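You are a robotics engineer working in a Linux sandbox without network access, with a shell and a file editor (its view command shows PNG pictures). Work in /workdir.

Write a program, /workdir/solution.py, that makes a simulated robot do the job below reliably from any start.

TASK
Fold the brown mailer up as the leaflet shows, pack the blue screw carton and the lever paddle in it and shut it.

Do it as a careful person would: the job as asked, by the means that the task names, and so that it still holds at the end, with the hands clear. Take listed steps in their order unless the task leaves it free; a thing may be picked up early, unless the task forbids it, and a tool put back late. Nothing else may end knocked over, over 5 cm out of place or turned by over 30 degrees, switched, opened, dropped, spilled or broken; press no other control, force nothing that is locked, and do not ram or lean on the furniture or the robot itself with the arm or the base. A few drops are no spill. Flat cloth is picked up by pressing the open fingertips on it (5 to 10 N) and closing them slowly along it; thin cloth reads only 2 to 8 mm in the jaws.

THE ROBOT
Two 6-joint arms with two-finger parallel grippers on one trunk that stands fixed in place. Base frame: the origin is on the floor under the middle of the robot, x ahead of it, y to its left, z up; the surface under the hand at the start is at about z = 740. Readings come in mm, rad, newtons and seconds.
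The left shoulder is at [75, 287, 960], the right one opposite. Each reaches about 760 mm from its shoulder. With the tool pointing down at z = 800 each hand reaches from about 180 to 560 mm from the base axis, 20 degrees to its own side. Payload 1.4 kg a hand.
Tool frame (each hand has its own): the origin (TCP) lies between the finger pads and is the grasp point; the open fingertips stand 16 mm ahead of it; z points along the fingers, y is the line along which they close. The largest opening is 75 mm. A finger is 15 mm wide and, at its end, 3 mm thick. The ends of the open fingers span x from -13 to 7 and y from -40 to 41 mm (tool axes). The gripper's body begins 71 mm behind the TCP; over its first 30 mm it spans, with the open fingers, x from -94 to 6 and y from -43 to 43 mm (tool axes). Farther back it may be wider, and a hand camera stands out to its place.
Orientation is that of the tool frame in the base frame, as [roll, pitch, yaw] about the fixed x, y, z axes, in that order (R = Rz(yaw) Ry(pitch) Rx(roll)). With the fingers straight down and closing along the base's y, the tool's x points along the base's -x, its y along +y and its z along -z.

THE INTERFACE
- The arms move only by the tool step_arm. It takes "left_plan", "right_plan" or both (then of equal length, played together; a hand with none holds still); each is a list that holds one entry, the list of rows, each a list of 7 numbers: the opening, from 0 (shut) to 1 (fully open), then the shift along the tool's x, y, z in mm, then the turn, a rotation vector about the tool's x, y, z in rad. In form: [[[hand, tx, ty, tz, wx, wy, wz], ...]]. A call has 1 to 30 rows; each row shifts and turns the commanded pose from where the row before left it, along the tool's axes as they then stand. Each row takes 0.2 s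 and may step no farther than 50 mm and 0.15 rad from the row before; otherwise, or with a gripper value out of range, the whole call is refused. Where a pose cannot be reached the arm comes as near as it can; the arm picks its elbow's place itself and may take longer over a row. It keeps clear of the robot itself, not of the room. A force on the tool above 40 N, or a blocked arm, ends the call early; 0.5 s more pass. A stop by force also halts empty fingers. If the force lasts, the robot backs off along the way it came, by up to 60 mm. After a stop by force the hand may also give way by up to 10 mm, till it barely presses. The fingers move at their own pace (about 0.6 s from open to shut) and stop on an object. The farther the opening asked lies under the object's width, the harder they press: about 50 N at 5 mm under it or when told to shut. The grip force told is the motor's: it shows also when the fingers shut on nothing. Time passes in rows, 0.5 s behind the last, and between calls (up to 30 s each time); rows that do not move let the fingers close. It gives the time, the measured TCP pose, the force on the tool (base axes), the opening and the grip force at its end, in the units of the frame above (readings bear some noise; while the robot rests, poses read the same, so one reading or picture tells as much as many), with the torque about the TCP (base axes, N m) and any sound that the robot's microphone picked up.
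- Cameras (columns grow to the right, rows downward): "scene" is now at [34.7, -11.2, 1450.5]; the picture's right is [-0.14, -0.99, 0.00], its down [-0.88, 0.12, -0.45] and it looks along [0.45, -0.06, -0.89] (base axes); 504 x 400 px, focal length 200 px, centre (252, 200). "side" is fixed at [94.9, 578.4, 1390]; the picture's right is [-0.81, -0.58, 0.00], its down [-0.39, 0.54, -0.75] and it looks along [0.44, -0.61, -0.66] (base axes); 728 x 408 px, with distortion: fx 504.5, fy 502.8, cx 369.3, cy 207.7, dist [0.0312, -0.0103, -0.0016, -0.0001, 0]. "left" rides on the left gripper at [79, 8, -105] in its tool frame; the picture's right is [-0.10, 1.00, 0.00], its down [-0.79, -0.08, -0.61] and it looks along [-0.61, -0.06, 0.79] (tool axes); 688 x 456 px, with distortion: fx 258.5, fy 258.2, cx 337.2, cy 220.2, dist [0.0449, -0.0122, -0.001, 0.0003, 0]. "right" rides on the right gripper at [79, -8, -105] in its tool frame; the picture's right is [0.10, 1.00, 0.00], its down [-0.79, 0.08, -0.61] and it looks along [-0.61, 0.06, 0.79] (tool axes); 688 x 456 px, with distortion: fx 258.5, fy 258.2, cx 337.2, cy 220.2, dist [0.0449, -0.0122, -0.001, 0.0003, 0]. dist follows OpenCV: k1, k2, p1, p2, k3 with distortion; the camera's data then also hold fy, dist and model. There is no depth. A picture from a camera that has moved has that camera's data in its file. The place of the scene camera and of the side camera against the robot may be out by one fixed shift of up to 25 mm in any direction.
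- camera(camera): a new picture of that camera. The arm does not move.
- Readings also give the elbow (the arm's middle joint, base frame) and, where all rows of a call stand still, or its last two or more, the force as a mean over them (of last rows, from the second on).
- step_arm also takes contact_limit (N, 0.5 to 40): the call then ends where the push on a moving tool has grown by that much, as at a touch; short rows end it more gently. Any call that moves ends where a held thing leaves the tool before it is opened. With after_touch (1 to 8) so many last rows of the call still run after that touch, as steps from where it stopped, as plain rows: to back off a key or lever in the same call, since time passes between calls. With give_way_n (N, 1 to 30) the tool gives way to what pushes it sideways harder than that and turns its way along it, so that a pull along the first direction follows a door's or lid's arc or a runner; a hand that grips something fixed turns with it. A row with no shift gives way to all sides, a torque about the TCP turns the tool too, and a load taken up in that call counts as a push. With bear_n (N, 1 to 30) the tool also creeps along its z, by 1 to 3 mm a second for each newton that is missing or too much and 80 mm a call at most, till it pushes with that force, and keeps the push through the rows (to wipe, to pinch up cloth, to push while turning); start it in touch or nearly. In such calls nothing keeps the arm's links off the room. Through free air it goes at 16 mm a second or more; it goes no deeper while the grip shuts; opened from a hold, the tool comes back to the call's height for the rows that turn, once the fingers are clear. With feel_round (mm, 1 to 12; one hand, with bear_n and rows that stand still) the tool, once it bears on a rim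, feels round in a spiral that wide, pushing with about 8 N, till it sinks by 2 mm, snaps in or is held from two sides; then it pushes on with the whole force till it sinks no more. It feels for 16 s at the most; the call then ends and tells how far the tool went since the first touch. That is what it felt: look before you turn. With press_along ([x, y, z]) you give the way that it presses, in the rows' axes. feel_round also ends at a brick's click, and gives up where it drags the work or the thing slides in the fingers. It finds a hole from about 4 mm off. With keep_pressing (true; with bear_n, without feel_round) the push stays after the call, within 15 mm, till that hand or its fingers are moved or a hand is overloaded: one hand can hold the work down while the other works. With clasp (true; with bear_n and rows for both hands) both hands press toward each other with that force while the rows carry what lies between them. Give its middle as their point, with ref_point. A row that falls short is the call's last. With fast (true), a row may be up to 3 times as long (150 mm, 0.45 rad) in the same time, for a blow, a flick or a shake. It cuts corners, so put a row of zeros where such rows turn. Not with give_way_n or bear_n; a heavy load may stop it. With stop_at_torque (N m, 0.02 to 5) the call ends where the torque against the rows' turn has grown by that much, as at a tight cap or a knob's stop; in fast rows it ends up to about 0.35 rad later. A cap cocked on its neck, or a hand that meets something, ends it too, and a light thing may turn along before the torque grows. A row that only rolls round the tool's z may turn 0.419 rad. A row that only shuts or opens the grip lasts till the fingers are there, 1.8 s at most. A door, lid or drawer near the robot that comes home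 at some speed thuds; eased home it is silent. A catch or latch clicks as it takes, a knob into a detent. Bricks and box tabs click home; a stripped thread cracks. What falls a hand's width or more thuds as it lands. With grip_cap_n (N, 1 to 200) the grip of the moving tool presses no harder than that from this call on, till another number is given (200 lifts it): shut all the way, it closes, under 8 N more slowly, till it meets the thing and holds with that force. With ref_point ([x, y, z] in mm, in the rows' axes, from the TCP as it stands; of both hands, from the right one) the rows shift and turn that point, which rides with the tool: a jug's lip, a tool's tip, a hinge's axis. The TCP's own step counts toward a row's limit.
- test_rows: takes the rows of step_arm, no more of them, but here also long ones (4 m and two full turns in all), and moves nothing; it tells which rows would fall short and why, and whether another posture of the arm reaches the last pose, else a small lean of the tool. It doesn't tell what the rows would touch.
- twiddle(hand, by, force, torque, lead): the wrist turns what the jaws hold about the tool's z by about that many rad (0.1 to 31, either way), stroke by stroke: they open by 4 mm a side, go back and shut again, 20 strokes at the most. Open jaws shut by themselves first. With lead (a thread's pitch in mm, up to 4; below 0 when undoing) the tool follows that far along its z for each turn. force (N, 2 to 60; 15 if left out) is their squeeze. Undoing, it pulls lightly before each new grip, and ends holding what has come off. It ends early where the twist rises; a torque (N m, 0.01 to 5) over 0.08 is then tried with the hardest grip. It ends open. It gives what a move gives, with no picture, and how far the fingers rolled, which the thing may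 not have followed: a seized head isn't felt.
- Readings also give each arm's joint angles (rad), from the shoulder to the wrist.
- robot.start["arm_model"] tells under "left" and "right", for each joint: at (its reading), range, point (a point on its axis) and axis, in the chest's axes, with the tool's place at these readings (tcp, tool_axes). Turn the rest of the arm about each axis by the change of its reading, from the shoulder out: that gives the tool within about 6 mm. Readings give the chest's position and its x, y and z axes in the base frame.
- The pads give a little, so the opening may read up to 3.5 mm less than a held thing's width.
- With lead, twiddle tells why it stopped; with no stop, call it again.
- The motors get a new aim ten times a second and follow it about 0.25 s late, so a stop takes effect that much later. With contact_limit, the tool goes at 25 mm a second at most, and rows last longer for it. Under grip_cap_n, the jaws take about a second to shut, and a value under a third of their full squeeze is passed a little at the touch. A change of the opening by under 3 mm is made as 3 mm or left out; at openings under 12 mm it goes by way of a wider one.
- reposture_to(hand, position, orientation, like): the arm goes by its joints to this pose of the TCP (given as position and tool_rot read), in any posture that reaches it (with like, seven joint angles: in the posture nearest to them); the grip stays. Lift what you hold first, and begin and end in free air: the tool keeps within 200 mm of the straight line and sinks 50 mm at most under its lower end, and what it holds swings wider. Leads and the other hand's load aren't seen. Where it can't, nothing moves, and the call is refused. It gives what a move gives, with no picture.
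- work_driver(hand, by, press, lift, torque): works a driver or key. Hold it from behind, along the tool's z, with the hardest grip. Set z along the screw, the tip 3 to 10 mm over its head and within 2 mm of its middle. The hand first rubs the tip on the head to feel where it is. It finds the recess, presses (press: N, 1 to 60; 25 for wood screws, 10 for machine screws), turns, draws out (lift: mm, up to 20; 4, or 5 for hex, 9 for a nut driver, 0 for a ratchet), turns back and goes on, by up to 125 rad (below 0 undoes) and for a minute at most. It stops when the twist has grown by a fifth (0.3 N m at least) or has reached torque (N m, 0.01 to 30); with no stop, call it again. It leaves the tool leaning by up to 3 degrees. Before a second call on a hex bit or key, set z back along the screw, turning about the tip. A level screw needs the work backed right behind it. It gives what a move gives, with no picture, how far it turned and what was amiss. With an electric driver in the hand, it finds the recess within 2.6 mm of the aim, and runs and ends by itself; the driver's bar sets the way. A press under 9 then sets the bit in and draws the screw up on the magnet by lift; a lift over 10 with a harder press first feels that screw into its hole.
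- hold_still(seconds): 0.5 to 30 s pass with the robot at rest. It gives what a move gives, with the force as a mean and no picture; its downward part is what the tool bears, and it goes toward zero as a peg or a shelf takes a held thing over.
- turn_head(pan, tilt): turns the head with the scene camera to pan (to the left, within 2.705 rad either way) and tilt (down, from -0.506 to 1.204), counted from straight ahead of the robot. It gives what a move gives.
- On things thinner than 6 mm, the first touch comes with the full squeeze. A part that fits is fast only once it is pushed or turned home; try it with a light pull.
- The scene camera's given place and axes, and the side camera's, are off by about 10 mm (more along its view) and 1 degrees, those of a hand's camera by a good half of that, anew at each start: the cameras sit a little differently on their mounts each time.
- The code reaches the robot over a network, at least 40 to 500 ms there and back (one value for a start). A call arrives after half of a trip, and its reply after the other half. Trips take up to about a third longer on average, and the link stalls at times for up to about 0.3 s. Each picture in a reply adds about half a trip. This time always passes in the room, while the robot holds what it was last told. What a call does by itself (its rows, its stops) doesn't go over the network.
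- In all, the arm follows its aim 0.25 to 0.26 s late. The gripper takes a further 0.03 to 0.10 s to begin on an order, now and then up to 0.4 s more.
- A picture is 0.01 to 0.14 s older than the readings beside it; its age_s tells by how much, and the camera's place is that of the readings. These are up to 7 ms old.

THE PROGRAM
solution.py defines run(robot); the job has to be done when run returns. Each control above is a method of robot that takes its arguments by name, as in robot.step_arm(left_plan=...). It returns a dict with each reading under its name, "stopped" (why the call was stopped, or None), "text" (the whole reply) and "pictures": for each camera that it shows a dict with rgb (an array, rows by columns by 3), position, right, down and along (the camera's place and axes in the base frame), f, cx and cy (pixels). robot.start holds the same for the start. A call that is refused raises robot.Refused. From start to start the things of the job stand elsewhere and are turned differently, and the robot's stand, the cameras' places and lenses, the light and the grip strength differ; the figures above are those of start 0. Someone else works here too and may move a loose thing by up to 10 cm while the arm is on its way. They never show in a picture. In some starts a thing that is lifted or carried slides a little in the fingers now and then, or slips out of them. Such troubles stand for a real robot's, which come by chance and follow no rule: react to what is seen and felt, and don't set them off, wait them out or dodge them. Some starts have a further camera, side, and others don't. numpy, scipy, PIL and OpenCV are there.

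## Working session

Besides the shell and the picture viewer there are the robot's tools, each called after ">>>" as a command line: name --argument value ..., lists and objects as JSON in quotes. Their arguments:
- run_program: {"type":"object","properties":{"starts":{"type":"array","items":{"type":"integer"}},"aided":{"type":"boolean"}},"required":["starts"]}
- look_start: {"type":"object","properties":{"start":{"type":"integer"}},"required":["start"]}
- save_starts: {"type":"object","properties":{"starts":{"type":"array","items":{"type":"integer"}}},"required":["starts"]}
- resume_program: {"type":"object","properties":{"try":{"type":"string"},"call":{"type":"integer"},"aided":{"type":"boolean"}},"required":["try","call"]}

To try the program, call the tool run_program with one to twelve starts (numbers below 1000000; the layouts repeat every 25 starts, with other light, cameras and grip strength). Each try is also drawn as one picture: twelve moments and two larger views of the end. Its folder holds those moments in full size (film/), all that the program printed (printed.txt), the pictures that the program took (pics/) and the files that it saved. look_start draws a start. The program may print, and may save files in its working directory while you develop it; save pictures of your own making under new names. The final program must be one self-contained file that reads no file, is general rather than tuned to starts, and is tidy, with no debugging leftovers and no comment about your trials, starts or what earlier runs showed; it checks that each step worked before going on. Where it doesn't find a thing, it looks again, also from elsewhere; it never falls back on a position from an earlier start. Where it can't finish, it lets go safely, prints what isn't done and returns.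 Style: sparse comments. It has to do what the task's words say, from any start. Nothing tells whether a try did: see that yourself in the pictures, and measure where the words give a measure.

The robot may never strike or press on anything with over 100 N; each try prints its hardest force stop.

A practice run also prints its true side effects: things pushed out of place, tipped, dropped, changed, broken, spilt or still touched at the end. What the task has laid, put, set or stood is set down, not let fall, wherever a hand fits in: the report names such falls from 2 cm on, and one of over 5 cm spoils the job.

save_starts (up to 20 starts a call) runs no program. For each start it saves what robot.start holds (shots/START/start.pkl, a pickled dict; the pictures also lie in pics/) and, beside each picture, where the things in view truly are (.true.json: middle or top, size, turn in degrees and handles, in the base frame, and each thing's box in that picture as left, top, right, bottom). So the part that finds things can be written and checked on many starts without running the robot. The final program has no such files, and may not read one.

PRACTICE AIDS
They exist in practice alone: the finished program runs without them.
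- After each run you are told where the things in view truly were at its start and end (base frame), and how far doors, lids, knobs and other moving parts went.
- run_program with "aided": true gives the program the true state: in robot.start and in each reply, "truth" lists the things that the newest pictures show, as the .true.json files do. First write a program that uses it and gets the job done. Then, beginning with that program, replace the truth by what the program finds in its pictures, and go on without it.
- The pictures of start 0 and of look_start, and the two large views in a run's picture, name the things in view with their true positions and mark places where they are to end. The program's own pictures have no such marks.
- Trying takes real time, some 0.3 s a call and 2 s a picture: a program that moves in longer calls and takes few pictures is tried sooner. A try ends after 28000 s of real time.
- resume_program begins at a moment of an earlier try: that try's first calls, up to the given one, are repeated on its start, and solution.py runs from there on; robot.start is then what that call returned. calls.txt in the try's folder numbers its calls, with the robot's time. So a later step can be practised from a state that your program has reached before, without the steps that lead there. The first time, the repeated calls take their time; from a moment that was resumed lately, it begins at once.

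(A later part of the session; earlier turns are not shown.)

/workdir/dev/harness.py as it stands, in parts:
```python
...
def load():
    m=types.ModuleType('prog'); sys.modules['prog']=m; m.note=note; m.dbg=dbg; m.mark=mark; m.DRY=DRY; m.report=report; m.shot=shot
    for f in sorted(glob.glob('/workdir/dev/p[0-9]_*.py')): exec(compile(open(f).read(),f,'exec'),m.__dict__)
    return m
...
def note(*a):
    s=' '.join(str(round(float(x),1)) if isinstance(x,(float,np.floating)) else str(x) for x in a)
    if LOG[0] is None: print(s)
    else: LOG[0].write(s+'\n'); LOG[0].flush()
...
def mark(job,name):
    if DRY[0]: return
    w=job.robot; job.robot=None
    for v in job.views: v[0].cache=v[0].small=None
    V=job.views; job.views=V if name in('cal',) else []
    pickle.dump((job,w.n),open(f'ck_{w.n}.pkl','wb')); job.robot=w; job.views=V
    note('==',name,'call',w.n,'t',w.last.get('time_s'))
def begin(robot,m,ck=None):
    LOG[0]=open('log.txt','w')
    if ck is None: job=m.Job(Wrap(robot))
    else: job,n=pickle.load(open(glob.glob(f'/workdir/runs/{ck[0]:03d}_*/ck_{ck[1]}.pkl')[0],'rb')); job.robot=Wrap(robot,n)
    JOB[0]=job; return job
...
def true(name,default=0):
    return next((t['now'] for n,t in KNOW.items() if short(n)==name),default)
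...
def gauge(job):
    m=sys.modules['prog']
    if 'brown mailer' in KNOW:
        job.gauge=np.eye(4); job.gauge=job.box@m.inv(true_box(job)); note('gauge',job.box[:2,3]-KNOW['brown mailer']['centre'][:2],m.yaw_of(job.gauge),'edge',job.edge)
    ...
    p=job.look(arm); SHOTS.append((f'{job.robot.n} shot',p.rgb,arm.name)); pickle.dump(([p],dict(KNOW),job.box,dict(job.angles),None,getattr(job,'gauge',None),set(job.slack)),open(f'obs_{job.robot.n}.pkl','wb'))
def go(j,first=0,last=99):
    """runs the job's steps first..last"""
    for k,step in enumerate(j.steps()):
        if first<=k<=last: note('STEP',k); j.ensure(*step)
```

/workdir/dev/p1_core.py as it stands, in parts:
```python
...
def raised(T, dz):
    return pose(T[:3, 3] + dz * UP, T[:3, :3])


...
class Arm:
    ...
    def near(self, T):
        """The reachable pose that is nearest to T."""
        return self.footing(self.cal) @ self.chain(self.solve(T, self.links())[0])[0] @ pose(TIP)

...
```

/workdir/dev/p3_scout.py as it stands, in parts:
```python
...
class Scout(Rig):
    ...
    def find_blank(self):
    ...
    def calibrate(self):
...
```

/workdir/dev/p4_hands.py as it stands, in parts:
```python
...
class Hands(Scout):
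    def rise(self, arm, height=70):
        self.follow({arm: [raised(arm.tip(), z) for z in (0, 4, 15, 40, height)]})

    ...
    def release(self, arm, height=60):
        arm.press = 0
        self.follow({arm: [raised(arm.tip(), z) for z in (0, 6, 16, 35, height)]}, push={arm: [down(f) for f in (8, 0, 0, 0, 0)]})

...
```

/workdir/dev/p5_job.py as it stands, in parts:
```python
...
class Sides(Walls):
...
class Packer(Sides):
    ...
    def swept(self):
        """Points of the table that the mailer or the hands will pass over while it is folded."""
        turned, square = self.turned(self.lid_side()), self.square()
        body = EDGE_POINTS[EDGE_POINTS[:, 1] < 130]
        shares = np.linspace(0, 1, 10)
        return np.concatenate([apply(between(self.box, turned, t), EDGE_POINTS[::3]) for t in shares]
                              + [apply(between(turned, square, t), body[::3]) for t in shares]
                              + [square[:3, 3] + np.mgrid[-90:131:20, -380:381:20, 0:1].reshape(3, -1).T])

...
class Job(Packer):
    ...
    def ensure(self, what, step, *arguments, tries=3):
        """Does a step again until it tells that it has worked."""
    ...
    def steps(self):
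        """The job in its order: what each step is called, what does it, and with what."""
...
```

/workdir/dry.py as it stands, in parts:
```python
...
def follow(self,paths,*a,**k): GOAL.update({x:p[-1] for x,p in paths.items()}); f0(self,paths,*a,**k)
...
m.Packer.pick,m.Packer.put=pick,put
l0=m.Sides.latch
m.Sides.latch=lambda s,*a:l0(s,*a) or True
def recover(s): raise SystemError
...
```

```bash
cd /workdir; python - <<'E'
s=open('dev/p4_hands.py').read()
s=s.replace("self.follow({arm: [raised(arm.tip(), z) for z in (0, 4, 15, 40, height)]})","self.follow({arm: [arm.near(raised(arm.tip(), z)) for z in (0, 4, 15, 40, height)]})")
s=s.replace("self.follow({arm: [raised(arm.tip(), z) for z in (0, 6, 16, 35, height)]}","self.follow({arm: [arm.near(raised(arm.tip(), z)) for z in (0, 6, 16, 35, height)]}")
open('dev/p4_hands.py','w').write(s)
s=open('dev/p5_job.py').read()
s=s.replace("np.mgrid[-90:131:20, -380:381:20, 0:1]","np.mgrid[-70:81:15, -300:301:15, 0:1]")
open('dev/p5_job.py','w').write(s)
E
time python dry.py 2>&1 | cut -c1-200
```

```text
layout 0 edge 242.0 [409.0, -14.0] 30.0
   put screw carton [405. 286.] -> [390. 460.]
   put lever paddle [ 397. -335.] -> [ 390. -460.]
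lift 8 28
bring left 13 13 20 1
lift 0 28
bring left 19 19 30 1
  !! clearance arms/platform [178.7   2.1] bring:51
lift 14 28
  !! clearance arms/platform [187.2   6.5] close_right:261 lift_side:194 lift:59 plant:72
  !! clearance arms/platform [ 5.7 20.5] close_right:272 roll_side:206 latch:230 drag:216
  !! clearance arms/platform [ 5.8 20.5] close_right:272 roll_side:206 latch:228 drag:216
  !! clearance arms/platform [-50.5  20.5] close_right:273 let_go:48
  !! clearance arms/platform [-45.4  20.5] close_right:273 let_go:49 rise:32
lift 14 28
  !! clearance arms/platform [188.4   7.4] close_left:283 lift_side:194 lift:59 plant:72
  !! clearance arms/platform [ 7.6 29.4] close_left:286 roll_side:206 latch:228 drag:216
  !! clearance arms/platform [-13.8  29.4] close_left:286 roll_side:206 latch:230 drag:216
  !! clearance arms/platform [-39.3  29.4] close_left:287 let_go:48
  !! clearance arms/platform [-34.   29.4] close_left:287 let_go:49 rise:32
  !! clearance arms/platform [-37.3  62.2] close_left:288 let_go:48
  !! clearance arms/platform [-31.6  64.8] close_left:288 let_go:49 rise:32
  !! clearance arms/platform [-28.2 101.5] close_left:290 park:41
   put screw carton [390. 460.] -> [384.  30.]
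   put lever paddle [ 390. -460.] -> [384. -35.]
  robot s 802.4000000000001
layout 1 edge 239.0 [423.0, -30.0] 19.0
lift 24 21.3
bring left 15 15 20 1
lift 0 28
bring left 19 19 30 1
  !! clearance arms/platform [177.6   2.3] bring:51
lift 14 28
  !! clearance arms/platform [187.2   6.9] close_right:261 lift_side:194 lift:59 plant:72
  !! clearance arms/platform [ 5.8 20.7] close_right:272 roll_side:206 latch:230 drag:216
  !! clearance arms/platform [ 5.8 20.7] close_right:272 roll_side:206 latch:228 drag:216
  !! clearance arms/platform [-50.8  20.7] close_right:273 let_go:48
  !! clearance arms/platform [-45.5  20.7] close_right:273 let_go:49 rise:32
lift 14 28
  !! clearance arms/platform [187.2   7.5] close_left:283 lift_side:194 lift:59 plant:72
  !! clearance arms/platform [ 7.4 29.4] close_left:286 roll_side:206 latch:230 drag:216
  !! clearance arms/platform [ 6.8 29.4] close_left:286 roll_side:206 latch:228 drag:216
  !! clearance arms/platform [-39.9  29.4] close_left:287 let_go:48
  !! clearance arms/platform [-34.5  29.4] close_left:287 let_go:49 rise:32
  !! clearance arms/platform [-38.2  62.2] close_left:288 let_go:48
  !! clearance arms/platform [-32.5  64.7] close_left:288 let_go:49 rise:32
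  !! clearance arms/platform [-27.8 102. ] close_left:290 park:41
   put screw carton [521. 347.] -> [384.  30.]
   put lever paddle [ 348. -388.] -> [384. -35.]
  robot s 762.0
layout 2 edge 239.0 [396.0, -123.0] -14.0
   put screw carton [472. 226.] -> [390. 460.]
lift 8 28
bring right 16 16 20 -1
lift 0 28
bring right 19 19 30 -1
  !! clearance arms/platform [178.6   2.1] bring:51
lift 14 28
  !! clearance arms/platform [187.    6.1] close_right:261 lift_side:194 lift:59 plant:72
  !! clearance arms/platform [ 7.3 21.3] close_right:272 roll_side:206 latch:230 drag:216
  !! clearance arms/platform [ 7.6 21.3] close_right:272 roll_side:206 latch:228 drag:216
  !! clearance arms/platform [-49.1  21.3] close_right:273 let_go:48
  !! clearance arms/platform [-43.7  21.3] close_right:273 let_go:49 rise:32
lift 14 28
  !! clearance arms/platform [187.7   7.7] close_left:283 lift_side:194 lift:59 plant:72
  !! clearance arms/platform [ 7.3 29.4] close_left:286 roll_side:206 latch:228 drag:216
  !! clearance arms/platform [-14.6  29.4] close_left:286 roll_side:206 latch:230 drag:216
  !! clearance arms/platform [-40.   29.4] close_left:287 let_go:48
  !! clearance arms/platform [-35.1  29.4] close_left:287 let_go:49 rise:32
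  !! clearance arms/platform [-38.1  62.2] close_left:288 let_go:48
  !! clearance arms/platform [-32.5  64.9] close_left:288 let_go:49 rise:32
  !! clearance arms/platform [-28.9 102.4] close_left:290 park:41
   put screw carton [390. 460.] -> [384.  30.]
   put lever paddle [ 532. -405.] -> [384. -35.]
  robot s 784.4000000000001
layout 3 edge 290.0 [449.0, -89.0] 11.0
   put lever paddle [ 362. -327.] -> [ 400. -460.]
  !! Failed lift the front wall Failed('no hand reaches the front wall') stand_front:28
  robot s 80.2
layout 4 edge 242.0 [449.0, -25.0] -43.0
   put screw carton [421. 287.] -> [390. 460.]
   put lever paddle [ 425. -332.] -> [ 390. -460.]
lift 8 28
bring left 11 11 20 -1
lift 0 28
bring right 19 19 30 -1
  !! clearance arms/platform [178.9   2.1] bring:51
lift 14 28
  !! clearance arms/platform [186.8   6.1] close_right:261 lift_side:194 lift:59 plant:72
  !! clearance arms/platform [ 6.7 21.1] close_right:272 roll_side:206 latch:230 drag:216
  !! clearance arms/platform [ 7.1 21.1] close_right:272 roll_side:206 latch:228 drag:216
  !! clearance arms/platform [-49.4  21.1] close_right:273 let_go:48
  !! clearance arms/platform [-44.   21.1] close_right:273 let_go:49 rise:32
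lift 14 28
  !! clearance arms/platform [188.2   7.6] close_left:283 lift_side:194 lift:59 plant:72
  !! clearance arms/platform [ 7.7 29.5] close_left:286 roll_side:206 latch:228 drag:216
  !! clearance arms/platform [-14.1  29.5] close_left:286 roll_side:206 latch:230 drag:216
  !! clearance arms/platform [-39.5  29.5] close_left:287 let_go:48
  !! clearance arms/platform [-34.5  29.5] close_left:287 let_go:49 rise:32
  !! clearance arms/platform [-37.7  62.3] close_left:288 let_go:48
  !! clearance arms/platform [-31.9  65. ] close_left:288 let_go:49 rise:32
  !! clearance arms/platform [-29.3 102.2] close_left:290 park:41
   put screw carton [390. 460.] -> [384.  30.]
   put lever paddle [ 390. -460.] -> [384. -35.]
  robot s 799.2
layout 5 edge 194.0 [333.0, 52.0] 26.0
  !! clearance arms/platform [188.5 -11.3] 
  !! clearance arms/platform [130.9  -7.3] park:41
   put lever paddle [ 400. -252.] -> [ 390. -460.]
lift 0 28
  !! clearance arms/platform [291.4   6.5] stand_front:30 lift:59 plant:69
  !! clearance arms/platform [323.8   3.9] stand_front:30 lift:59 plant:70
  !! clearance arms/platform [346.8   5.4] stand_front:30 lift:59 plant:72
  !! clearance arms/platform [333.2   0.5] stand_front:30 lift:63 stroke:87
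bring left 14 14 20 1
  !! clearance arms/platform [324.4   7.6] bring:50
  !! clearance arms/platform [331.7   3.8] bring:51
  !! clearance arms/platform [196.5   6.4] bring:56
lift 0 28
bring left 19 19 30 1
lift 14 28
  !! clearance arms/platform [187.3   6.7] close_right:261 lift_side:194 lift:59 plant:72
  !! clearance arms/platform [ 6.  20.6] close_right:272 roll_side:206 latch:230 drag:216
  !! clearance arms/platform [ 6.2 20.6] close_right:272 roll_side:206 latch:228 drag:216
  !! clearance arms/platform [-50.2  20.6] close_right:273 let_go:48
  !! clearance arms/platform [-44.9  20.6] close_right:273 let_go:49 rise:32
lift 14 28
  !! clearance arms/platform [192.5   8. ] close_left:283 lift_side:194 lift:59 plant:72
  !! clearance arms/platform [ 7.4 29.6] close_left:286 roll_side:206 latch:228 drag:216
  !! clearance arms/platform [-14.4  29.6] close_left:286 roll_side:206 latch:230 drag:216
  !! clearance arms/platform [-40.2  29.6] close_left:287 let_go:48
  !! clearance arms/platform [-35.1  29.6] close_left:287 let_go:49 rise:32
  !! clearance arms/platform [-38.4  62.3] close_left:288 let_go:48
  !! clearance arms/platform [-33.   64.9] close_left:288 let_go:49 rise:32
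  !! clearance arms/platform [-27.9 102.7] close_left:290 park:41
   put screw carton [319. 394.] -> [384.  30.]
   put lever paddle [ 390. -460.] -> [384. -35.]
  robot s 782.0
layout 6 edge 296.0 [440.0, 163.0] -129.0
   put lever paddle [ 486. -238.] -> [ 406. -460.]
lift 0 28
bring left 11 11 20 -1
lift 0 28
bring right 19 19 30 -1
  !! clearance arms/platform [178.5   3.4] bring:51
lift 14 28
  !! clearance arms/platform [187.    6.5] close_right:261 lift_side:194 lift:59 plant:72
  !! clearance arms/platform [ 6.3 21. ] close_right:272 roll_side:206 latch:230 drag:216
  !! clearance arms/platform [ 6.6 21. ] close_right:272 roll_side:206 latch:228 drag:216
  !! clearance arms/platform [-49.7  21. ] close_right:273 let_go:48
  !! clearance arms/platform [-44.4  21. ] close_right:273 let_go:49 rise:32
lift 14 28
  !! clearance arms/platform [187.8   7.5] close_left:283 lift_side:194 lift:59 plant:72
  !! clearance arms/platform [ 7.9 29.8] close_left:286 roll_side:206 latch:228 drag:216
  !! clearance arms/platform [-13.9  29.8] close_left:286 roll_side:206 latch:230 drag:216
  !! clearance arms/platform [-39.4  29.8] close_left:287 let_go:48
  !! clearance arms/platform [-34.4  29.8] close_left:287 let_go:49 rise:32
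  !! clearance arms/platform [-37.8  62.6] close_left:288 let_go:48
  !! clearance arms/platform [-32.   65.2] close_left:288 let_go:49 rise:32
  !! clearance arms/platform [-28.9 102.6] close_left:290 park:41
   put screw carton [615. 385.] -> [384.  30.]
   put lever paddle [ 406. -460.] -> [384. -35.]
  robot s 783.6
layout 7 edge 245.0 [423.0, -167.0] 65.0
   put screw carton [339. 257.] -> [390. 460.]
lift 8 28
bring right 7 7 20 1
lift 0 28
bring left 19 19 30 1
  !! clearance arms/platform [178.4   3.5] bring:51
lift 14 28
  !! clearance arms/platform [187.1   6.5] close_right:261 lift_side:194 lift:59 plant:72
  !! clearance arms/platform [ 6.8 21.3] close_right:272 roll_side:206 latch:230 drag:216
  !! clearance arms/platform [ 6.8 21.3] close_right:272 roll_side:206 latch:228 drag:216
  !! clearance arms/platform [-50.   21.3] close_right:273 let_go:48
  !! clearance arms/platform [-44.7  21.3] close_right:273 let_go:49 rise:32
lift 14 28
  !! clearance arms/platform [187.7   7.9] close_left:283 lift_side:194 lift:59 plant:72
  !! clearance arms/platform [ 7.4 29.5] close_left:286 roll_side:206 latch:228 drag:216
  !! clearance arms/platform [-14.1  29.5] close_left:286 roll_side:206 latch:230 drag:216
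  !! clearance arms/platform [-39.2  29.5] close_left:287 let_go:48
  !! clearance arms/platform [-34.   29.5] close_left:287 let_go:49 rise:32
  !! clearance arms/platform [-37.2  62.3] close_left:288 let_go:48
  !! clearance arms/platform [-31.5  64.8] close_left:288 let_go:49 rise:32
  !! clearance arms/platform [-28.2 101.4] close_left:290 park:41
   put screw carton [390. 460.] -> [384.  30.]
   put lever paddle [ 400. -535.] -> [384. -35.]
  robot s 775.8000000000001
layout 8 edge 242.0 [426.0, -13.0] 11.0
lift 30 20.4
bring left 17 17 20 1
lift 0 28
bring left 19 19 30 1
  !! clearance arms/platform [177.9   2.8] bring:51
lift 14 28
  !! clearance arms/platform [187.4   6.9] close_right:261 lift_side:194 lift:59 plant:72
  !! clearance arms/platform [ 6.1 20.8] close_right:272 roll_side:206 latch:230 drag:216
  !! clearance arms/platform [ 6.1 20.8] close_right:272 roll_side:206 latch:228 drag:216
  !! clearance arms/platform [-50.6  20.8] close_right:273 let_go:48
  !! clearance arms/platform [-45.4  20.8] close_right:273 let_go:49 rise:32
lift 14 28
  !! clearance arms/platform [187.4   7.6] close_left:283 lift_side:194 lift:59 plant:72
  !! clearance arms/platform [ 7.5 29.4] close_left:286 roll_side:206 latch:230 drag:216
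  !! clearance arms/platform [ 6.8 29.4] close_left:286 roll_side:206 latch:228 drag:216
  !! clearance arms/platform [-40.1  29.4] close_left:287 let_go:48
  !! clearance arms/platform [-34.9  29.4] close_left:287 let_go:49 rise:32
  !! clearance arms/platform [-38.4  62.2] close_left:288 let_go:48
  !! clearance arms/platform [-32.9  64.7] close_left:288 let_go:49 rise:32
  !! clearance arms/platform [-27.6 102.3] close_left:290 park:41
   put screw carton [332. 430.] -> [384.  30.]
   put lever paddle [ 528. -310.] -> [384. -35.]
  robot s 762.6
layout 9 edge 188.0 [405.0, -69.0] -92.0
   put screw carton [424. 200.] -> [390. 460.]
  !! Failed move the lever paddle aside Failed('the lever paddle is out of reach') clear_away:391 pick:40 pick:340
  robot s 82.4
layout 10 edge 293.0 [544.0, -71.0] -134.0
   put screw carton [516. 201.] -> [403. 460.]
lift 30 13.2
bring left 12 13 30 -1
  !! clearance arms/platform [410.1  -4.4] bring:56
  !! clearance arms/platform [424.7  -0.1] bring:58 let_go:48
  !! clearance arms/platform [393.5   0.9] bring:58 let_go:49 rise:32
lift 0 28
bring right 20 20 30 -1
lift 14 28
  !! clearance arms/platform [186.9   6.5] close_right:261 lift_side:194 lift:59 plant:72
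  !! clearance arms/platform [ 6.3 21.1] close_right:272 roll_side:206 latch:230 drag:216
  !! clearance arms/platform [ 6.5 21.1] close_right:272 roll_side:206 latch:228 drag:216
  !! clearance arms/platform [-49.8  21.1] close_right:273 let_go:48
  !! clearance arms/platform [-44.6  21.1] close_right:273 let_go:49 rise:32
lift 14 28
  !! clearance arms/platform [187.6   7.7] close_left:283 lift_side:194 lift:59 plant:72
  !! clearance arms/platform [ 7.8 29.4] close_left:286 roll_side:206 latch:230 drag:216
  !! clearance arms/platform [ 7.1 29.4] close_left:286 roll_side:206 latch:228 drag:216
  !! clearance arms/platform [-39.5  29.4] close_left:287 let_go:48
  !! clearance arms/platform [-34.2  29.4] close_left:287 let_go:49 rise:32
  !! clearance arms/platform [-37.7  62.2] close_left:288 let_go:48
  !! clearance arms/platform [-31.8  64.7] close_left:288 let_go:49 rise:32
  !! clearance arms/platform [-28.7 101.7] close_left:290 park:41
   put screw carton [403. 460.] -> [384.  30.]
   put lever paddle [ 454. -538.] -> [384. -35.]
  robot s 781.4000000000001
layout 11 edge 290.0 [441.0, 53.0] 36.0
   put lever paddle [ 436. -191.] -> [ 400. -460.]
lift 8 28
bring left 12 12 20 1
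lift 0 28
bring left 19 19 30 1
  !! clearance arms/platform [178.6   2.1] bring:51
lift 14 28
  !! clearance arms/platform [187.2   6.7] close_right:261 lift_side:194 lift:59 plant:72
  !! clearance arms/platform [ 5.6 20.5] close_right:272 roll_side:206 latch:230 drag:216
  !! clearance arms/platform [ 5.7 20.5] close_right:272 roll_side:206 latch:228 drag:216
  !! clearance arms/platform [-50.4  20.5] close_right:273 let_go:48
  !! clearance arms/platform [-45.2  20.5] close_right:273 let_go:49 rise:32
lift 14 28
  !! clearance arms/platform [192.3   7.9] close_left:283 lift_side:194 lift:59 plant:72
  !! clearance arms/platform [ 7.9 29.6] close_left:286 roll_side:206 latch:230 drag:216
  !! clearance arms/platform [ 7.3 29.6] close_left:286 roll_side:206 latch:228 drag:216
  !! clearance arms/platform [-40.1  29.6] close_left:287 let_go:48
  !! clearance arms/platform [-34.9  29.6] close_left:287 let_go:49 rise:32
  !! clearance arms/platform [-38.4  62.3] close_left:288 let_go:48
  !! clearance arms/platform [-32.9  64.9] close_left:288 let_go:49 rise:32
  !! clearance arms/platform [-28.  102.7] close_left:290 park:41
   put screw carton [494. 451.] -> [384.  30.]
   put lever paddle [ 400. -460.] -> [384. -35.]
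  robot s 780.6
layout 12 edge 293.0 [435.0, 82.0] -13.0
   put screw carton [395. 345.] -> [403. 460.]
< truncated lines 271-309 >
...1] close_right:272 roll_side:206 latch:230 drag:216
  !! clearance arms/platform [ 7.  21.1] close_right:272 roll_side:206 latch:228 drag:216
  !! clearance arms/platform [-49.4  21.1] close_right:273 let_go:48
  !! clearance arms/platform [-44.   21.1] close_right:273 let_go:49 rise:32
lift 14 28
  !! clearance arms/platform [188.4   7.6] close_left:283 lift_side:194 lift:59 plant:72
  !! clearance arms/platform [ 1.9 29.7] close_left:286 roll_side:206 latch:228 drag:216
  !! clearance arms/platform [-13.7  29.7] close_left:286 roll_side:206 latch:230 drag:216
  !! clearance arms/platform [-39.   29.7] close_left:287 let_go:48
  !! clearance arms/platform [-34.   29.7] close_left:287 let_go:49 rise:32
  !! clearance arms/platform [-37.1  62.5] close_left:288 let_go:48
  !! clearance arms/platform [-31.3  65.2] close_left:288 let_go:49 rise:32
  !! clearance arms/platform [-29.5 102. ] close_left:290 park:41
   put screw carton [390. 460.] -> [384.  30.]
   put lever paddle [ 390. -460.] -> [384. -35.]
  robot s 798.8000000000001
layout 15 edge 194.0 [395.0, 48.0] 34.0
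  !! clearance arms/platform [528.1   7.4] clear_away:391 pick:351
  !! clearance arms/platform [536.8   6.4] clear_away:391 pick:352
  !! clearance arms/platform [541.4   6.4] clear_away:391 pick:353
   put screw carton [311. 351.] -> [390. 460.]
lift 0 28
bring left 12 12 20 1
lift 0 28
bring left 19 19 30 1
  !! clearance arms/platform [178.2   2. ] bring:51
lift 14 28
  !! clearance arms/platform [187.4   6.9] close_right:261 lift_side:194 lift:59 plant:72
  !! clearance arms/platform [ 5.6 20.4] close_right:272 roll_side:206 latch:230 drag:216
  !! clearance arms/platform [ 5.6 20.4] close_right:272 roll_side:206 latch:228 drag:216
  !! clearance arms/platform [-50.6  20.4] close_right:273 let_go:48
  !! clearance arms/platform [-45.5  20.4] close_right:273 let_go:49 rise:32
lift 14 28
  !! clearance arms/platform [192.5   7.9] close_left:283 lift_side:194 lift:59 plant:72
  !! clearance arms/platform [ 7.4 29.4] close_left:286 roll_side:206 latch:230 drag:216
  !! clearance arms/platform [ 7.  29.4] close_left:286 roll_side:206 latch:228 drag:216
  !! clearance arms/platform [-40.2  29.4] close_left:287 let_go:48
  !! clearance arms/platform [-34.8  29.4] close_left:287 let_go:49 rise:32
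  !! clearance arms/platform [-38.3  62.2] close_left:288 let_go:48
  !! clearance arms/platform [-33.   64.6] close_left:288 let_go:49 rise:32
  !! clearance arms/platform [-27.1 102.1] close_left:290 park:41
   put screw carton [390. 460.] -> [384.  30.]
   put lever paddle [ 519. -405.] -> [384. -35.]
  robot s 782.2
layout 16 edge 242.0 [402.0, -59.0] 26.0
   put screw carton [438. 294.] -> [390. 460.]
lift 16 25.2
bring left 14 14 20 1
lift 0 28
bring left 19 19 30 1
  !! clearance arms/platform [177.7   2. ] bring:51
lift 14 28
  !! clearance arms/platform [187.1   6.9] close_right:261 lift_side:194 lift:59 plant:72
  !! clearance arms/platform [ 5.9 20.4] close_right:272 roll_side:206 latch:230 drag:216
  !! clearance arms/platform [ 5.9 20.4] close_right:272 roll_side:206 latch:228 drag:216
  !! clearance arms/platform [-50.1  20.4] close_right:273 let_go:48
  !! clearance arms/platform [-45.1  20.4] close_right:273 let_go:49 rise:32
lift 14 28
  !! clearance arms/platform [187.6   7.3] close_left:283 lift_side:194 lift:59 plant:72
  !! clearance arms/platform [ 7.2 29.3] close_left:286 roll_side:206 latch:230 drag:216
  !! clearance arms/platform [ 6.7 29.3] close_left:286 roll_side:206 latch:228 drag:216
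  !! clearance arms/platform [-40.2  29.3] close_left:287 let_go:48
  !! clearance arms/platform [-34.8  29.3] close_left:287 let_go:49 rise:32
  !! clearance arms/platform [-38.3  62. ] close_left:288 let_go:48
  !! clearance arms/platform [-32.8  64.5] close_left:288 let_go:49 rise:32
  !! clearance arms/platform [-27.3 101.8] close_left:290 park:41
   put screw carton [390. 460.] -> [384.  30.]
   put lever paddle [ 338. -378.] -> [384. -35.]
  robot s 782.6
layout 17 edge 194.0 [357.0, -41.0] 39.0
   put screw carton [348. 232.] -> [390. 460.]
  !! clearance arms/platform [520.9   0.6] clear_away:391 pick:351
  !! clearance arms/platform [523.4  -0.4] clear_away:391 pick:352
  !! clearance arms/platform [525.6  -0.4] clear_away:391 pick:353
   put lever paddle [ 270. -320.] -> [ 390. -460.]
lift 0 28
bring left 11 11 20 1
  !! clearance arms/platform [252.9   7.9] bring:51
lift 0 28
bring left 19 19 30 1
lift 14 28
  !! clearance arms/platform [187.2   6.6] close_right:261 lift_side:194 lift:59 plant:72
  !! clearance arms/platform [ 5.9 20.5] close_right:272 roll_side:206 latch:230 drag:216
  !! clearance arms/platform [ 6.  20.5] close_right:272 roll_side:206 latch:228 drag:216
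  !! clearance arms/platform [-50.5  20.5] close_right:273 let_go:48
  !! clearance arms/platform [-45.5  20.5] close_right:273 let_go:49 rise:32
lift 14 28
  !! clearance arms/platform [188.4   7.4] close_left:283 lift_side:194 lift:59 plant:72
  !! clearance arms/platform [ 7.6 29.5] close_left:286 roll_side:206 latch:228 drag:216
  !! clearance arms/platform [-13.8  29.5] close_left:286 roll_side:206 latch:230 drag:216
  !! clearance arms/platform [-39.4  29.5] close_left:287 let_go:48
  !! clearance arms/platform [-34.1  29.5] close_left:287 let_go:49 rise:32
  !! clearance arms/platform [-37.3  62.3] close_left:288 let_go:48
  !! clearance arms/platform [-31.7  64.9] close_left:288 let_go:49 rise:32
  !! clearance arms/platform [-28.1 101.5] close_left:290 park:41
   put screw carton [390. 460.] -> [384.  30.]
   put lever paddle [ 390. -460.] -> [384. -35.]
  robot s 801.6
layout 18 edge 293.0 [464.0, 69.0] 12.0
   put lever paddle [ 475. -302.] -> [ 403. -460.]
lift 35 21.8
bring left 17 17 20 1
lift 0 28
bring left 19 19 30 1
  !! clearance arms/platform [178.8   2.7] bring:51
lift 14 28
  !! clearance arms/platform [187.3   6.8] close_right:261 lift_side:194 lift:59 plant:72
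  !! clearance arms/platform [ 5.9 20.6] close_right:272 roll_side:206 latch:230 drag:216
  !! clearance arms/platform [ 6.1 20.6] close_right:272 roll_side:206 latch:228 drag:216
  !! clearance arms/platform [-50.3  20.6] close_right:273 let_go:48
  !! clearance arms/platform [-45.   20.6] close_right:273 let_go:49 rise:32
lift 14 28
  !! clearance arms/platform [192.5   8. ] close_left:283 lift_side:194 lift:59 plant:72
  !! clearance arms/platform [ 8.  29.6] close_left:286 roll_side:206 latch:230 drag:216
  !! clearance arms/platform [ 7.3 29.6] close_left:286 roll_side:206 latch:228 drag:216
  !! clearance arms/platform [-39.7  29.6] close_left:287 let_go:48
  !! clearance arms/platform [-34.5  29.6] close_left:287 let_go:49 rise:32
  !! clearance arms/platform [-38.1  62.4] close_left:288 let_go:48
  !! clearance arms/platform [-32.4  65. ] close_left:288 let_go:49 rise:32
  !! clearance arms/platform [-28.3 102.5] close_left:290 park:41
   put screw carton [563. 434.] -> [384.  30.]
   put lever paddle [ 403. -460.] -> [384. -35.]
  robot s 784.0
layout 19 edge 191.0 [338.0, -75.0] 23.0
  !! clearance arms/platform [192.   -1.6] 
  !! clearance arms/platform [146.6   0.5] park:41
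  !! clearance arms/platform [493.4  -0.6] clear_away:391 pick:351
  !! clearance arms/platform [487.4  -1.5] clear_away:391 pick:352
   put screw carton [257. 211.] -> [390. 460.]
lift 8 28
  !! clearance arms/platform [196.4   4.2] stand_front:30 lift:59 plant:69
  !! clearance arms/platform [212.4  -0.1] stand_front:30 lift:59 plant:70
  !! clearance arms/platform [254.   5.] stand_front:30 lift:59 plant:72
  !! clearance arms/platform [239.7  -4.3] stand_front:30 lift:63 stroke:87
bring left 15 15 20 1
  !! clearance arms/platform [233.    7.1] bring:51
lift 0 28
bring left 19 19 30 1
lift 14 28
  !! clearance arms/platform [187.1   6.8] close_right:261 lift_side:194 lift:59 plant:72
  !! clearance arms/platform [ 5.9 20.5] close_right:272 roll_side:206 latch:230 drag:216
  !! clearance arms/platform [ 5.9 20.5] close_right:272 roll_side:206 latch:228 drag:216
  !! clearance arms/platform [-50.3  20.5] close_right:273 let_go:48
  !! clearance arms/platform [-45.3  20.5] close_right:273 let_go:49 rise:32
lift 14 28
  !! clearance arms/platform [187.6   7.4] close_left:283 lift_side:194 lift:59 plant:72
  !! clearance arms/platform [ 7.3 29.3] close_left:286 roll_side:206 latch:230 drag:216
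  !! clearance arms/platform [ 6.8 29.3] close_left:286 roll_side:206 latch:228 drag:216
  !! clearance arms/platform [-40.1  29.3] close_left:287 let_go:48
  !! clearance arms/platform [-34.6  29.3] close_left:287 let_go:49 rise:32
  !! clearance arms/platform [-38.  62.] close_left:288 let_go:48
  !! clearance arms/platform [-32.4  64.5] close_left:288 let_go:49 rise:32
  !! clearance arms/platform [-27.5 101.6] close_left:290 park:41
   put screw carton [390. 460.] -> [384.  30.]
   put lever paddle [ 513. -335.] -> [384. -35.]
  robot s 787.2
layout 20 edge 194.0 [371.0, 19.0] -31.0
  !! clearance arms/platform [511.1   0.2] clear_away:391 pick:351
  !! clearance arms/platform [509.   -0.7] clear_away:391 pick:352
  !! clearance arms/platform [509.   -0.7] clear_away:391 pick:353
   put screw carton [306. 284.] -> [390. 460.]
   put lever paddle [ 279. -282.] -> [ 390. -460.]
lift 0 28
bring left 13 13 20 -1
lift 0 28
bring right 19 19 30 -1
  !! clearance arms/platform [179.2   2.7] bring:51
lift 14 28
  !! clearance arms/platform [187.1   6.2] close_right:261 lift_side:194 lift:59 plant:72
  !! clearance arms/platform [ 6.7 21.1] close_right:272 roll_side:206 latch:230 drag:216
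  !! clearance arms/platform [ 7.1 21.1] close_right:272 roll_side:206 latch:228 drag:216
  !! clearance arms/platform [-49.4  21.1] close_right:273 let_go:48
  !! clearance arms/platform [-44.1  21.1] close_right:273 let_go:49 rise:32
lift 14 28
  !! clearance arms/platform [188.5   7.5] close_left:283 lift_side:194 lift:59 plant:72
  !! clearance arms/platform [ 1.9 29.6] close_left:286 roll_side:206 latch:228 drag:216
  !! clearance arms/platform [-13.7  29.6] close_left:286 roll_side:206 latch:230 drag:216
  !! clearance arms/platform [-39.4  29.6] close_left:287 let_go:48
  !! clearance arms/platform [-34.4  29.6] close_left:287 let_go:49 rise:32
  !! clearance arms/platform [-37.4  62.5] close_left:288 let_go:48
  !! clearance arms/platform [-31.8  65.3] close_left:288 let_go:49 rise:32
  !! clearance arms/platform [-29.1 102.3] close_left:290 park:41
   put screw carton [390. 460.] -> [384.  30.]
   put lever paddle [ 390. -460.] -> [384. -35.]
  robot s 799.2
layout 21 edge 335.0 [474.0, -111.0] -8.0
   put screw carton [452. 204.] -> [405. 460.]
  !! Failed lift the front wall Failed('no hand reaches the front wall') stand_front:28
  robot s 81.80000000000001
layout 22 edge 287.0 [512.0, -150.0] -119.0
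   put screw carton [454. 175.] -> [397. 460.]
lift 24 19.0
bring right 15 15 30 -1
  !! clearance arms/platform [187.4   5.1] bring:56
lift 0 28
bring right 19 19 30 -1
  !! clearance arms/platform [178.6   2.8] bring:51
lift 14 28
  !! clearance arms/platform [187.2   6.3] close_right:261 lift_side:194 lift:59 plant:72
  !! clearance arms/platform [ 7.  21.3] close_right:272 roll_side:206 latch:230 drag:216
  !! clearance arms/platform [ 7.3 21.3] close_right:272 roll_side:206 latch:228 drag:216
  !! clearance arms/platform [-49.4  21.3] close_right:273 let_go:48
  !! clearance arms/platform [-44.1  21.3] close_right:273 let_go:49 rise:32
lift 14 28
  !! clearance arms/platform [187.9   7.6] close_left:283 lift_side:194 lift:59 plant:72
  !! clearance arms/platform [ 7.5 29.6] close_left:286 roll_side:206 latch:228 drag:216
  !! clearance arms/platform [-14.4  29.6] close_left:286 roll_side:206 latch:230 drag:216
  !! clearance arms/platform [-39.4  29.6] close_left:287 let_go:48
  !! clearance arms/platform [-34.5  29.6] close_left:287 let_go:49 rise:32
  !! clearance arms/platform [-37.7  62.5] close_left:288 let_go:48
  !! clearance arms/platform [-31.9  65.2] close_left:288 let_go:49 rise:32
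  !! clearance arms/platform [-29.2 102.3] close_left:290 park:41
   put screw carton [397. 460.] -> [384.  30.]
   put lever paddle [ 456. -500.] -> [384. -35.]
  robot s 783.4000000000001
layout 23 edge 293.0 [434.0, 96.0] -40.0
   put lever paddle [ 398. -224.] -> [ 403. -460.]
lift 16 20.9
bring left 11 11 20 -1
lift 0 28
bring right 19 19 30 -1
  !! clearance arms/platform [178.2   2.7] bring:51
lift 14 28
  !! clearance arms/platform [187.    6.1] close_right:261 lift_side:194 lift:59 plant:72
  !! clearance arms/platform [ 6.9 21.1] close_right:272 roll_side:206 latch:230 drag:216
  !! clearance arms/platform [ 7.2 21.1] close_right:272 roll_side:206 latch:228 drag:216
  !! clearance arms/platform [-49.3  21.1] close_right:273 let_go:48
  !! clearance arms/platform [-43.9  21.1] close_right:273 let_go:49 rise:32
lift 14 28
  !! clearance arms/platform [188.    7.5] close_left:283 lift_side:194 lift:59 plant:72
  !! clearance arms/platform [ 1.8 29.7] close_left:286 roll_side:206 latch:228 drag:216
  !! clearance arms/platform [-14.   29.7] close_left:286 roll_side:206 latch:230 drag:216
  !! clearance arms/platform [-39.6  29.7] close_left:287 let_go:48
  !! clearance arms/platform [-34.7  29.7] close_left:287 let_go:49 rise:32
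  !! clearance arms/platform [-37.9  62.5] close_left:288 let_go:48
  !! clearance arms/platform [-32.3  65.2] close_left:288 let_go:49 rise:32
  !! clearance arms/platform [-29.  102.9] close_left:290 park:41
   put screw carton [424. 425.] -> [384.  30.]
   put lever paddle [ 403. -460.] -> [384. -35.]
  robot s 781.8000000000001
layout 24 edge 242.0 [446.0, -204.0] 54.0
   put screw carton [433. 177.] -> [390. 460.]
lift 16 28
bring right 9 9 20 1
lift 0 28
bring left 19 19 30 1
  !! clearance arms/platform [178.8   3.3] bring:51
lift 14 28
  !! clearance arms/platform [187.5   6.6] close_right:261 lift_side:194 lift:59 plant:72
  !! clearance arms/platform [ 6.5 20.9] close_right:272 roll_side:206 latch:230 drag:216
  !! clearance arms/platform [ 6.6 20.9] close_right:272 roll_side:206 latch:228 drag:216
  !! clearance arms/platform [-50.1  20.9] close_right:273 let_go:48
  !! clearance arms/platform [-44.8  20.9] close_right:273 let_go:49 rise:32
lift 14 28
  !! clearance arms/platform [187.9   7.5] close_left:283 lift_side:194 lift:59 plant:72
  !! clearance arms/platform [ 7.3 29.5] close_left:286 roll_side:206 latch:228 drag:216
  !! clearance arms/platform [-14.4  29.5] close_left:286 roll_side:206 latch:230 drag:216
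  !! clearance arms/platform [-39.8  29.5] close_left:287 let_go:48
  !! clearance arms/platform [-34.6  29.5] close_left:287 let_go:49 rise:32
  !! clearance arms/platform [-37.9  62.3] close_left:288 let_go:48
  !! clearance arms/platform [-32.5  64.8] close_left:288 let_go:49 rise:32
  !! clearance arms/platform [-27.8 102.2] close_left:290 park:41
   put screw carton [390. 460.] -> [384.  30.]
   put lever paddle [ 390. -438.] -> [384. -35.]
  robot s 778.0
real	3m10.576s
user	3m10.340s
sys	0m0.298s
```

```bash
cd /workdir; python - <<'E'
h=open('dev/harness.py').read()
a=h.index("def go(j")
h=h[:a]+'''WANT={2:{'front':40},4:{'tuck flap':10},5:{'back':66},6:{'front':70},8:{'Lbe':60,'Lfe':60},9:{'Rbe':60,'Rfe':60},10:{'Rwall top':78},11:{'Lwall top':78},14:{'Lwing':95,'Rwing':95}}
def go(j,first=-1,last=99,strict=True):
    """runs the job's steps first..last; stops where the truth shows a failure"""
    if first<0: j.find_blank(); j.calibrate(); gauge(j); mark(j,'cal')
    for k,step in enumerate(j.steps()):
        if first<=k<=last:
            note('STEP',k); j.ensure(*step)
            for n,v in WANT.get(k,{}).items():
                if strict and KNOW and true(n)<v: return note('ABORT',n,true(n))
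'''
open('dev/harness.py','w').write(h)
s=open('dry.py').read()
s=s.replace("l0=m.Sides.latch\nm.Sides.latch=lambda s,*a:l0(s,*a) or True","m.Sides.latch=lambda s,*a:True").replace("LIMIT=8","LIMIT=0")
open('dry.py','w').write(s)
E
cat > solution.py <<'E'
import sys; sys.path.insert(0,'/workdir/dev')
from harness import *
m=load(); globals().update({k:v for k,v in m.__dict__.items() if k[0]!='_'})
@guard
def run(robot):
    j=begin(robot,m); go(j)
E
cat > last.sh <<'E'
#!/bin/bash
# last.sh [N]: logs of the last N runs
rm -f /workdir/v/sheet*; for d in $(ls -d /workdir/runs/* | tail -${1:-1}); do echo $d; cut -c1-${2:-190} $d/log.txt; tail -1 $d/calls.txt | cut -c1-80; done; for f in $d/sheet*.jpg; do [ -f $f ] && cp $f /workdir/v/; done; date
E
python dry.py 4 0 -q
```

```text
layout 4 edge 242.0 [449.0, -25.0] -43.0
layout 0 edge 242.0 [409.0, -14.0] 30.0
```

>>> run_program --starts '[4,0]' --aided true

```text
start 4: the program ran to its end; ended at 324 s after 178 calls; force stops 1, the hardest at 40 N; side effects: none; picture: runs/077_start4/film.png
truly, at the start (base frame, mm): brown mailer middle [449.0, -25.0, 741.0], turned -133.0 degrees; blue screw carton middle [421.0, 287.0, 750.0], turned -122.0 degrees; brown mailer inside top [452.0, -28.0, 743.0], turned -133.0 degrees; lever paddle middle [425.0, -332.0, 748.0], turned -180.0 degrees; brown mailer front wall middle [384.0, 36.0, 741.0], turned to 0.0 degrees (shut 90.0, open 0.0); brown mailer right front ear middle [306.0, -49.0, 741.0], turned to -0.0 degrees (shut 90.0, open 0.0); brown mailer left front ear middle [464.0, 119.0, 741.0], turned to -0.0 degrees (shut 90.0, open 0.0); brown mailer right outer wall middle [363.0, -117.0, 741.0], turned to -0.0 degrees (shut 90.0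, open 0.0); brown mailer left outer wall middle [535.0, 67.0, 741.0], turned to -0.0 degrees (shut 90.0, open 0.0); brown mailer right wall top middle [338.0, -143.0, 741.0], turned to 0.0 degrees (shut 90.0, open 0.0); brown mailer left wall top middle [560.0, 93.0, 741.0], turned to 0.0 degrees (shut 90.0, open 0.0); brown mailer right inner wall middle [314.0, -169.0, 741.0], turned to 0.0 degrees (shut 90.0, open 0.0); brown mailer back wall middle [514.0, -86.0, 741.0], turned to -0.0 degrees (shut 90.0, open 0.0); brown mailer left inner wall middle [584.0, 119.0, 741.0], turned to 0.0 degrees (shut 90.0, open 0.0); brown mailer right back ear middle [434.0, -169.0, 741.0], turned to 0.0 degrees (shut 90.0, open 0.0); brown mailer left back ear middle [591.0, -1.0, 741.0], turned to 0.0 degrees (shut 90.0, open 0.0)
truly, at the end (base frame, mm): brown mailer middle [336.0, 247.0, 741.0], turned 176.0 degrees; blue screw carton middle [397.0, 459.0, 750.0], turned 180.0 degrees; brown mailer inside top [335.0, 243.0, 743.0], turned 176.0 degrees; lever paddle middle [398.0, -458.0, 748.0], turned 179.0 degrees; brown mailer right front ear middle [230.0, 325.0, 773.0], turned to -34.3 degrees (shut 90.0, open 0.0); brown mailer front wall middle [339.0, 304.0, 774.0], turned to 90.1 degrees (shut 90.0, open 0.0); brown mailer left front ear middle [451.0, 310.0, 773.0], turned to -31.3 degrees (shut 90.0, open 0.0); brown mailer right outer wall middle [210.0, 255.0, 741.0], turned to -0.3 degrees (shut 90.0, open 0.0); brown mailer right lid wing middle [224.0, 164.0, 856.0], turned to 0.0 degrees (shut 90.0, open 0.0); brown mailer right wall top middle [174.0, 257.0, 741.0], turned to -0.0 degrees (shut 90.0, open 0.0); brown mailer lid middle [330.0, 158.0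, 855.0], turned to -16.4 degrees (shut 90.0, open 0.0); brown mailer tuck flap middle [329.0, 135.0, 934.0], turned to 26.5 degrees (shut 90.0, open 0.0); brown mailer right inner wall middle [139.0, 259.0, 741.0], turned to -0.0 degrees (shut 90.0, open 0.0); brown mailer back wall middle [332.0, 186.0, 774.0], turned to 81.1 degrees (shut 90.0, open 0.0); brown mailer right back ear middle [217.0, 189.0, 772.0], turned to -10.7 degrees (shut 90.0, open 0.0); brown mailer left lid wing middle [436.0, 151.0, 856.0], turned to 0.1 degrees (shut 90.0, open 0.0)
truly, parts that move: brown mailer front wall turns from 90 (shut) to 0 (open) degrees: 0 at the start, 0 to 157.4 on the way, 90.1 at the end; brown mailer right front ear turns from 90 (shut) to 0 (open) degrees: -0 at the start, -66.1 to -0 on the way, -34.3 at the end; brown mailer left front ear turns from 90 (shut) to 0 (open) degrees: -0 at the start, -59.8 to -0 on the way, -31.3 at the end; brown mailer right outer wall turns from 90 (shut) to 0 (open) degrees: -0 at the start, -0.3 to 0.1 on the way, -0.3 at the end; brown mailer left outer wall turns from 90 (shut) to 0 (open) degrees: -0 at the start, -0 to 0.1 on the way, -0 at the end; brown mailer right wall top turns from 90 (shut) to 0 (open) degrees: 0 at the start, 0 to 0 on the way, -0 at the end; brown mailer left wall top turns from 90 (shut) to 0 (open) degrees: 0 at the start, 0 to 0 on the way, 0 at the end; brown mailer right inner wall turns from 90 (shut) to 0 (open) degrees: 0 at the start, 0 to 0 on the way, -0 at the end

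start 0: the program ran to its end; ended at 234 s after 123 calls; force stops 0; side effects: none; picture: runs/077_start0/film.png
truly, at the start (base frame, mm): brown mailer middle [409.0, -14.0, 741.0], turned -60.0 degrees; blue screw carton middle [405.0, 286.0, 750.0], turned 154.0 degrees; brown mailer inside top [412.0, -12.0, 743.0], turned -60.0 degrees; lever paddle middle [397.0, -335.0, 748.0], turned -112.0 degrees; brown mailer right front ear middle [390.0, -157.0, 741.0], turned to -0.0 degrees (shut 90.0, open 0.0); brown mailer front wall middle [332.0, -58.0, 741.0], turned to 0.0 degrees (shut 90.0, open 0.0); brown mailer right outer wall middle [471.0, -124.0, 741.0], turned to -0.0 degrees (shut 90.0, open 0.0); brown mailer right wall top middle [489.0, -155.0, 741.0], turned to 0.0 degrees (shut 90.0, open 0.0); brown mailer left front ear middle [276.0, 42.0, 741.0], turned to -0.0 degrees (shut 90.0, open 0.0); brown mailer right inner wall middle [506.0, -185.0, 741.0], turned to 0.0 degrees (shut 90.0, open 0.0); brown mailer left wall top middle [329.0, 126.0, 741.0], turned to 0.0 degrees (shut 90.0, open 0.0); brown mailer left inner wall middle [311.0, 157.0, 741.0], turned to 0.0 degrees (shut 90.0, open 0.0); brown mailer left outer wall middle [346.0, 95.0, 741.0], turned to -0.0 degrees (shut 90.0, open 0.0); brown mailer left back ear middle [428.0, 129.0, 741.0], turned to 0.0 degrees (shut 90.0, open 0.0); brown mailer right back ear middle [542.0, -71.0, 741.0], turned to 0.0 degrees (shut 90.0, open 0.0); brown mailer back wall middle [486.0, 30.0, 741.0], turned to -0.0 degrees (shut 90.0, open 0.0)
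truly, at the end (base frame, mm): brown mailer middle [390.0, -49.0, 742.0], turned -6.0 degrees; blue screw carton middle [394.0, 464.0, 750.0], turned 179.0 degrees; brown mailer inside top [390.0, -45.0, 743.0], turned -6.0 degrees; lever paddle middle [405.0, -453.0, 748.0], turned -180.0 degrees; brown mailer tuck flap middle [415.0, 210.0, 742.0], turned to 0.0 degrees (shut 90.0, open 0.0); brown mailer left lid wing middle [301.0, 137.0, 742.0], turned to 0.0 degrees (shut 90.0, open 0.0); brown mailer left front ear middle [268.0, -114.0, 765.0], turned to 0.0 degrees (shut 90.0, open 0.0); brown mailer front wall middle [382.0, -126.0, 766.0], turned to 49.4 degrees (shut 90.0, open 0.0); brown mailer lid middle [407.0, 127.0, 742.0], turned to 0.0 degrees (shut 90.0, open 0.0); brown mailer right front ear middle [497.0, -137.0, 765.0], turned to 0.0 degrees (shut 90.0, open 0.0)
truly, parts that move: brown mailer right front ear turns from 90 (shut) to 0 (open) degrees: -0 at the start, -0 to -0 on the way, 0 at the end; brown mailer front wall turns from 90 (shut) to 0 (open) degrees: 0 at the start, 0 to 96.3 on the way, 49.4 at the end; brown mailer right outer wall turns from 90 (shut) to 0 (open) degrees: -0 at the start, -0 to 0.4 on the way, 0 at the end; brown mailer right wall top turns from 90 (shut) to 0 (open) degrees: 0 at the start, 0 to 0 on the way, -0 at the end; brown mailer left front ear turns from 90 (shut) to 0 (open) degrees: -0 at the start, -0 to -0 on the way, 0 at the end; brown mailer right inner wall turns from 90 (shut) to 0 (open) degrees: 0 at the start, 0 to 0 on the way, 0 at the end; brown mailer left wall top turns from 90 (shut) to 0 (open) degrees: 0 at the start, -0.1 to 0 on the way, -0.1 at the end; brown mailer left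 inner wall turns from 90 (shut) to 0 (open) degrees: 0 at the start, 0 to 0 on the way, -0 at the end
```

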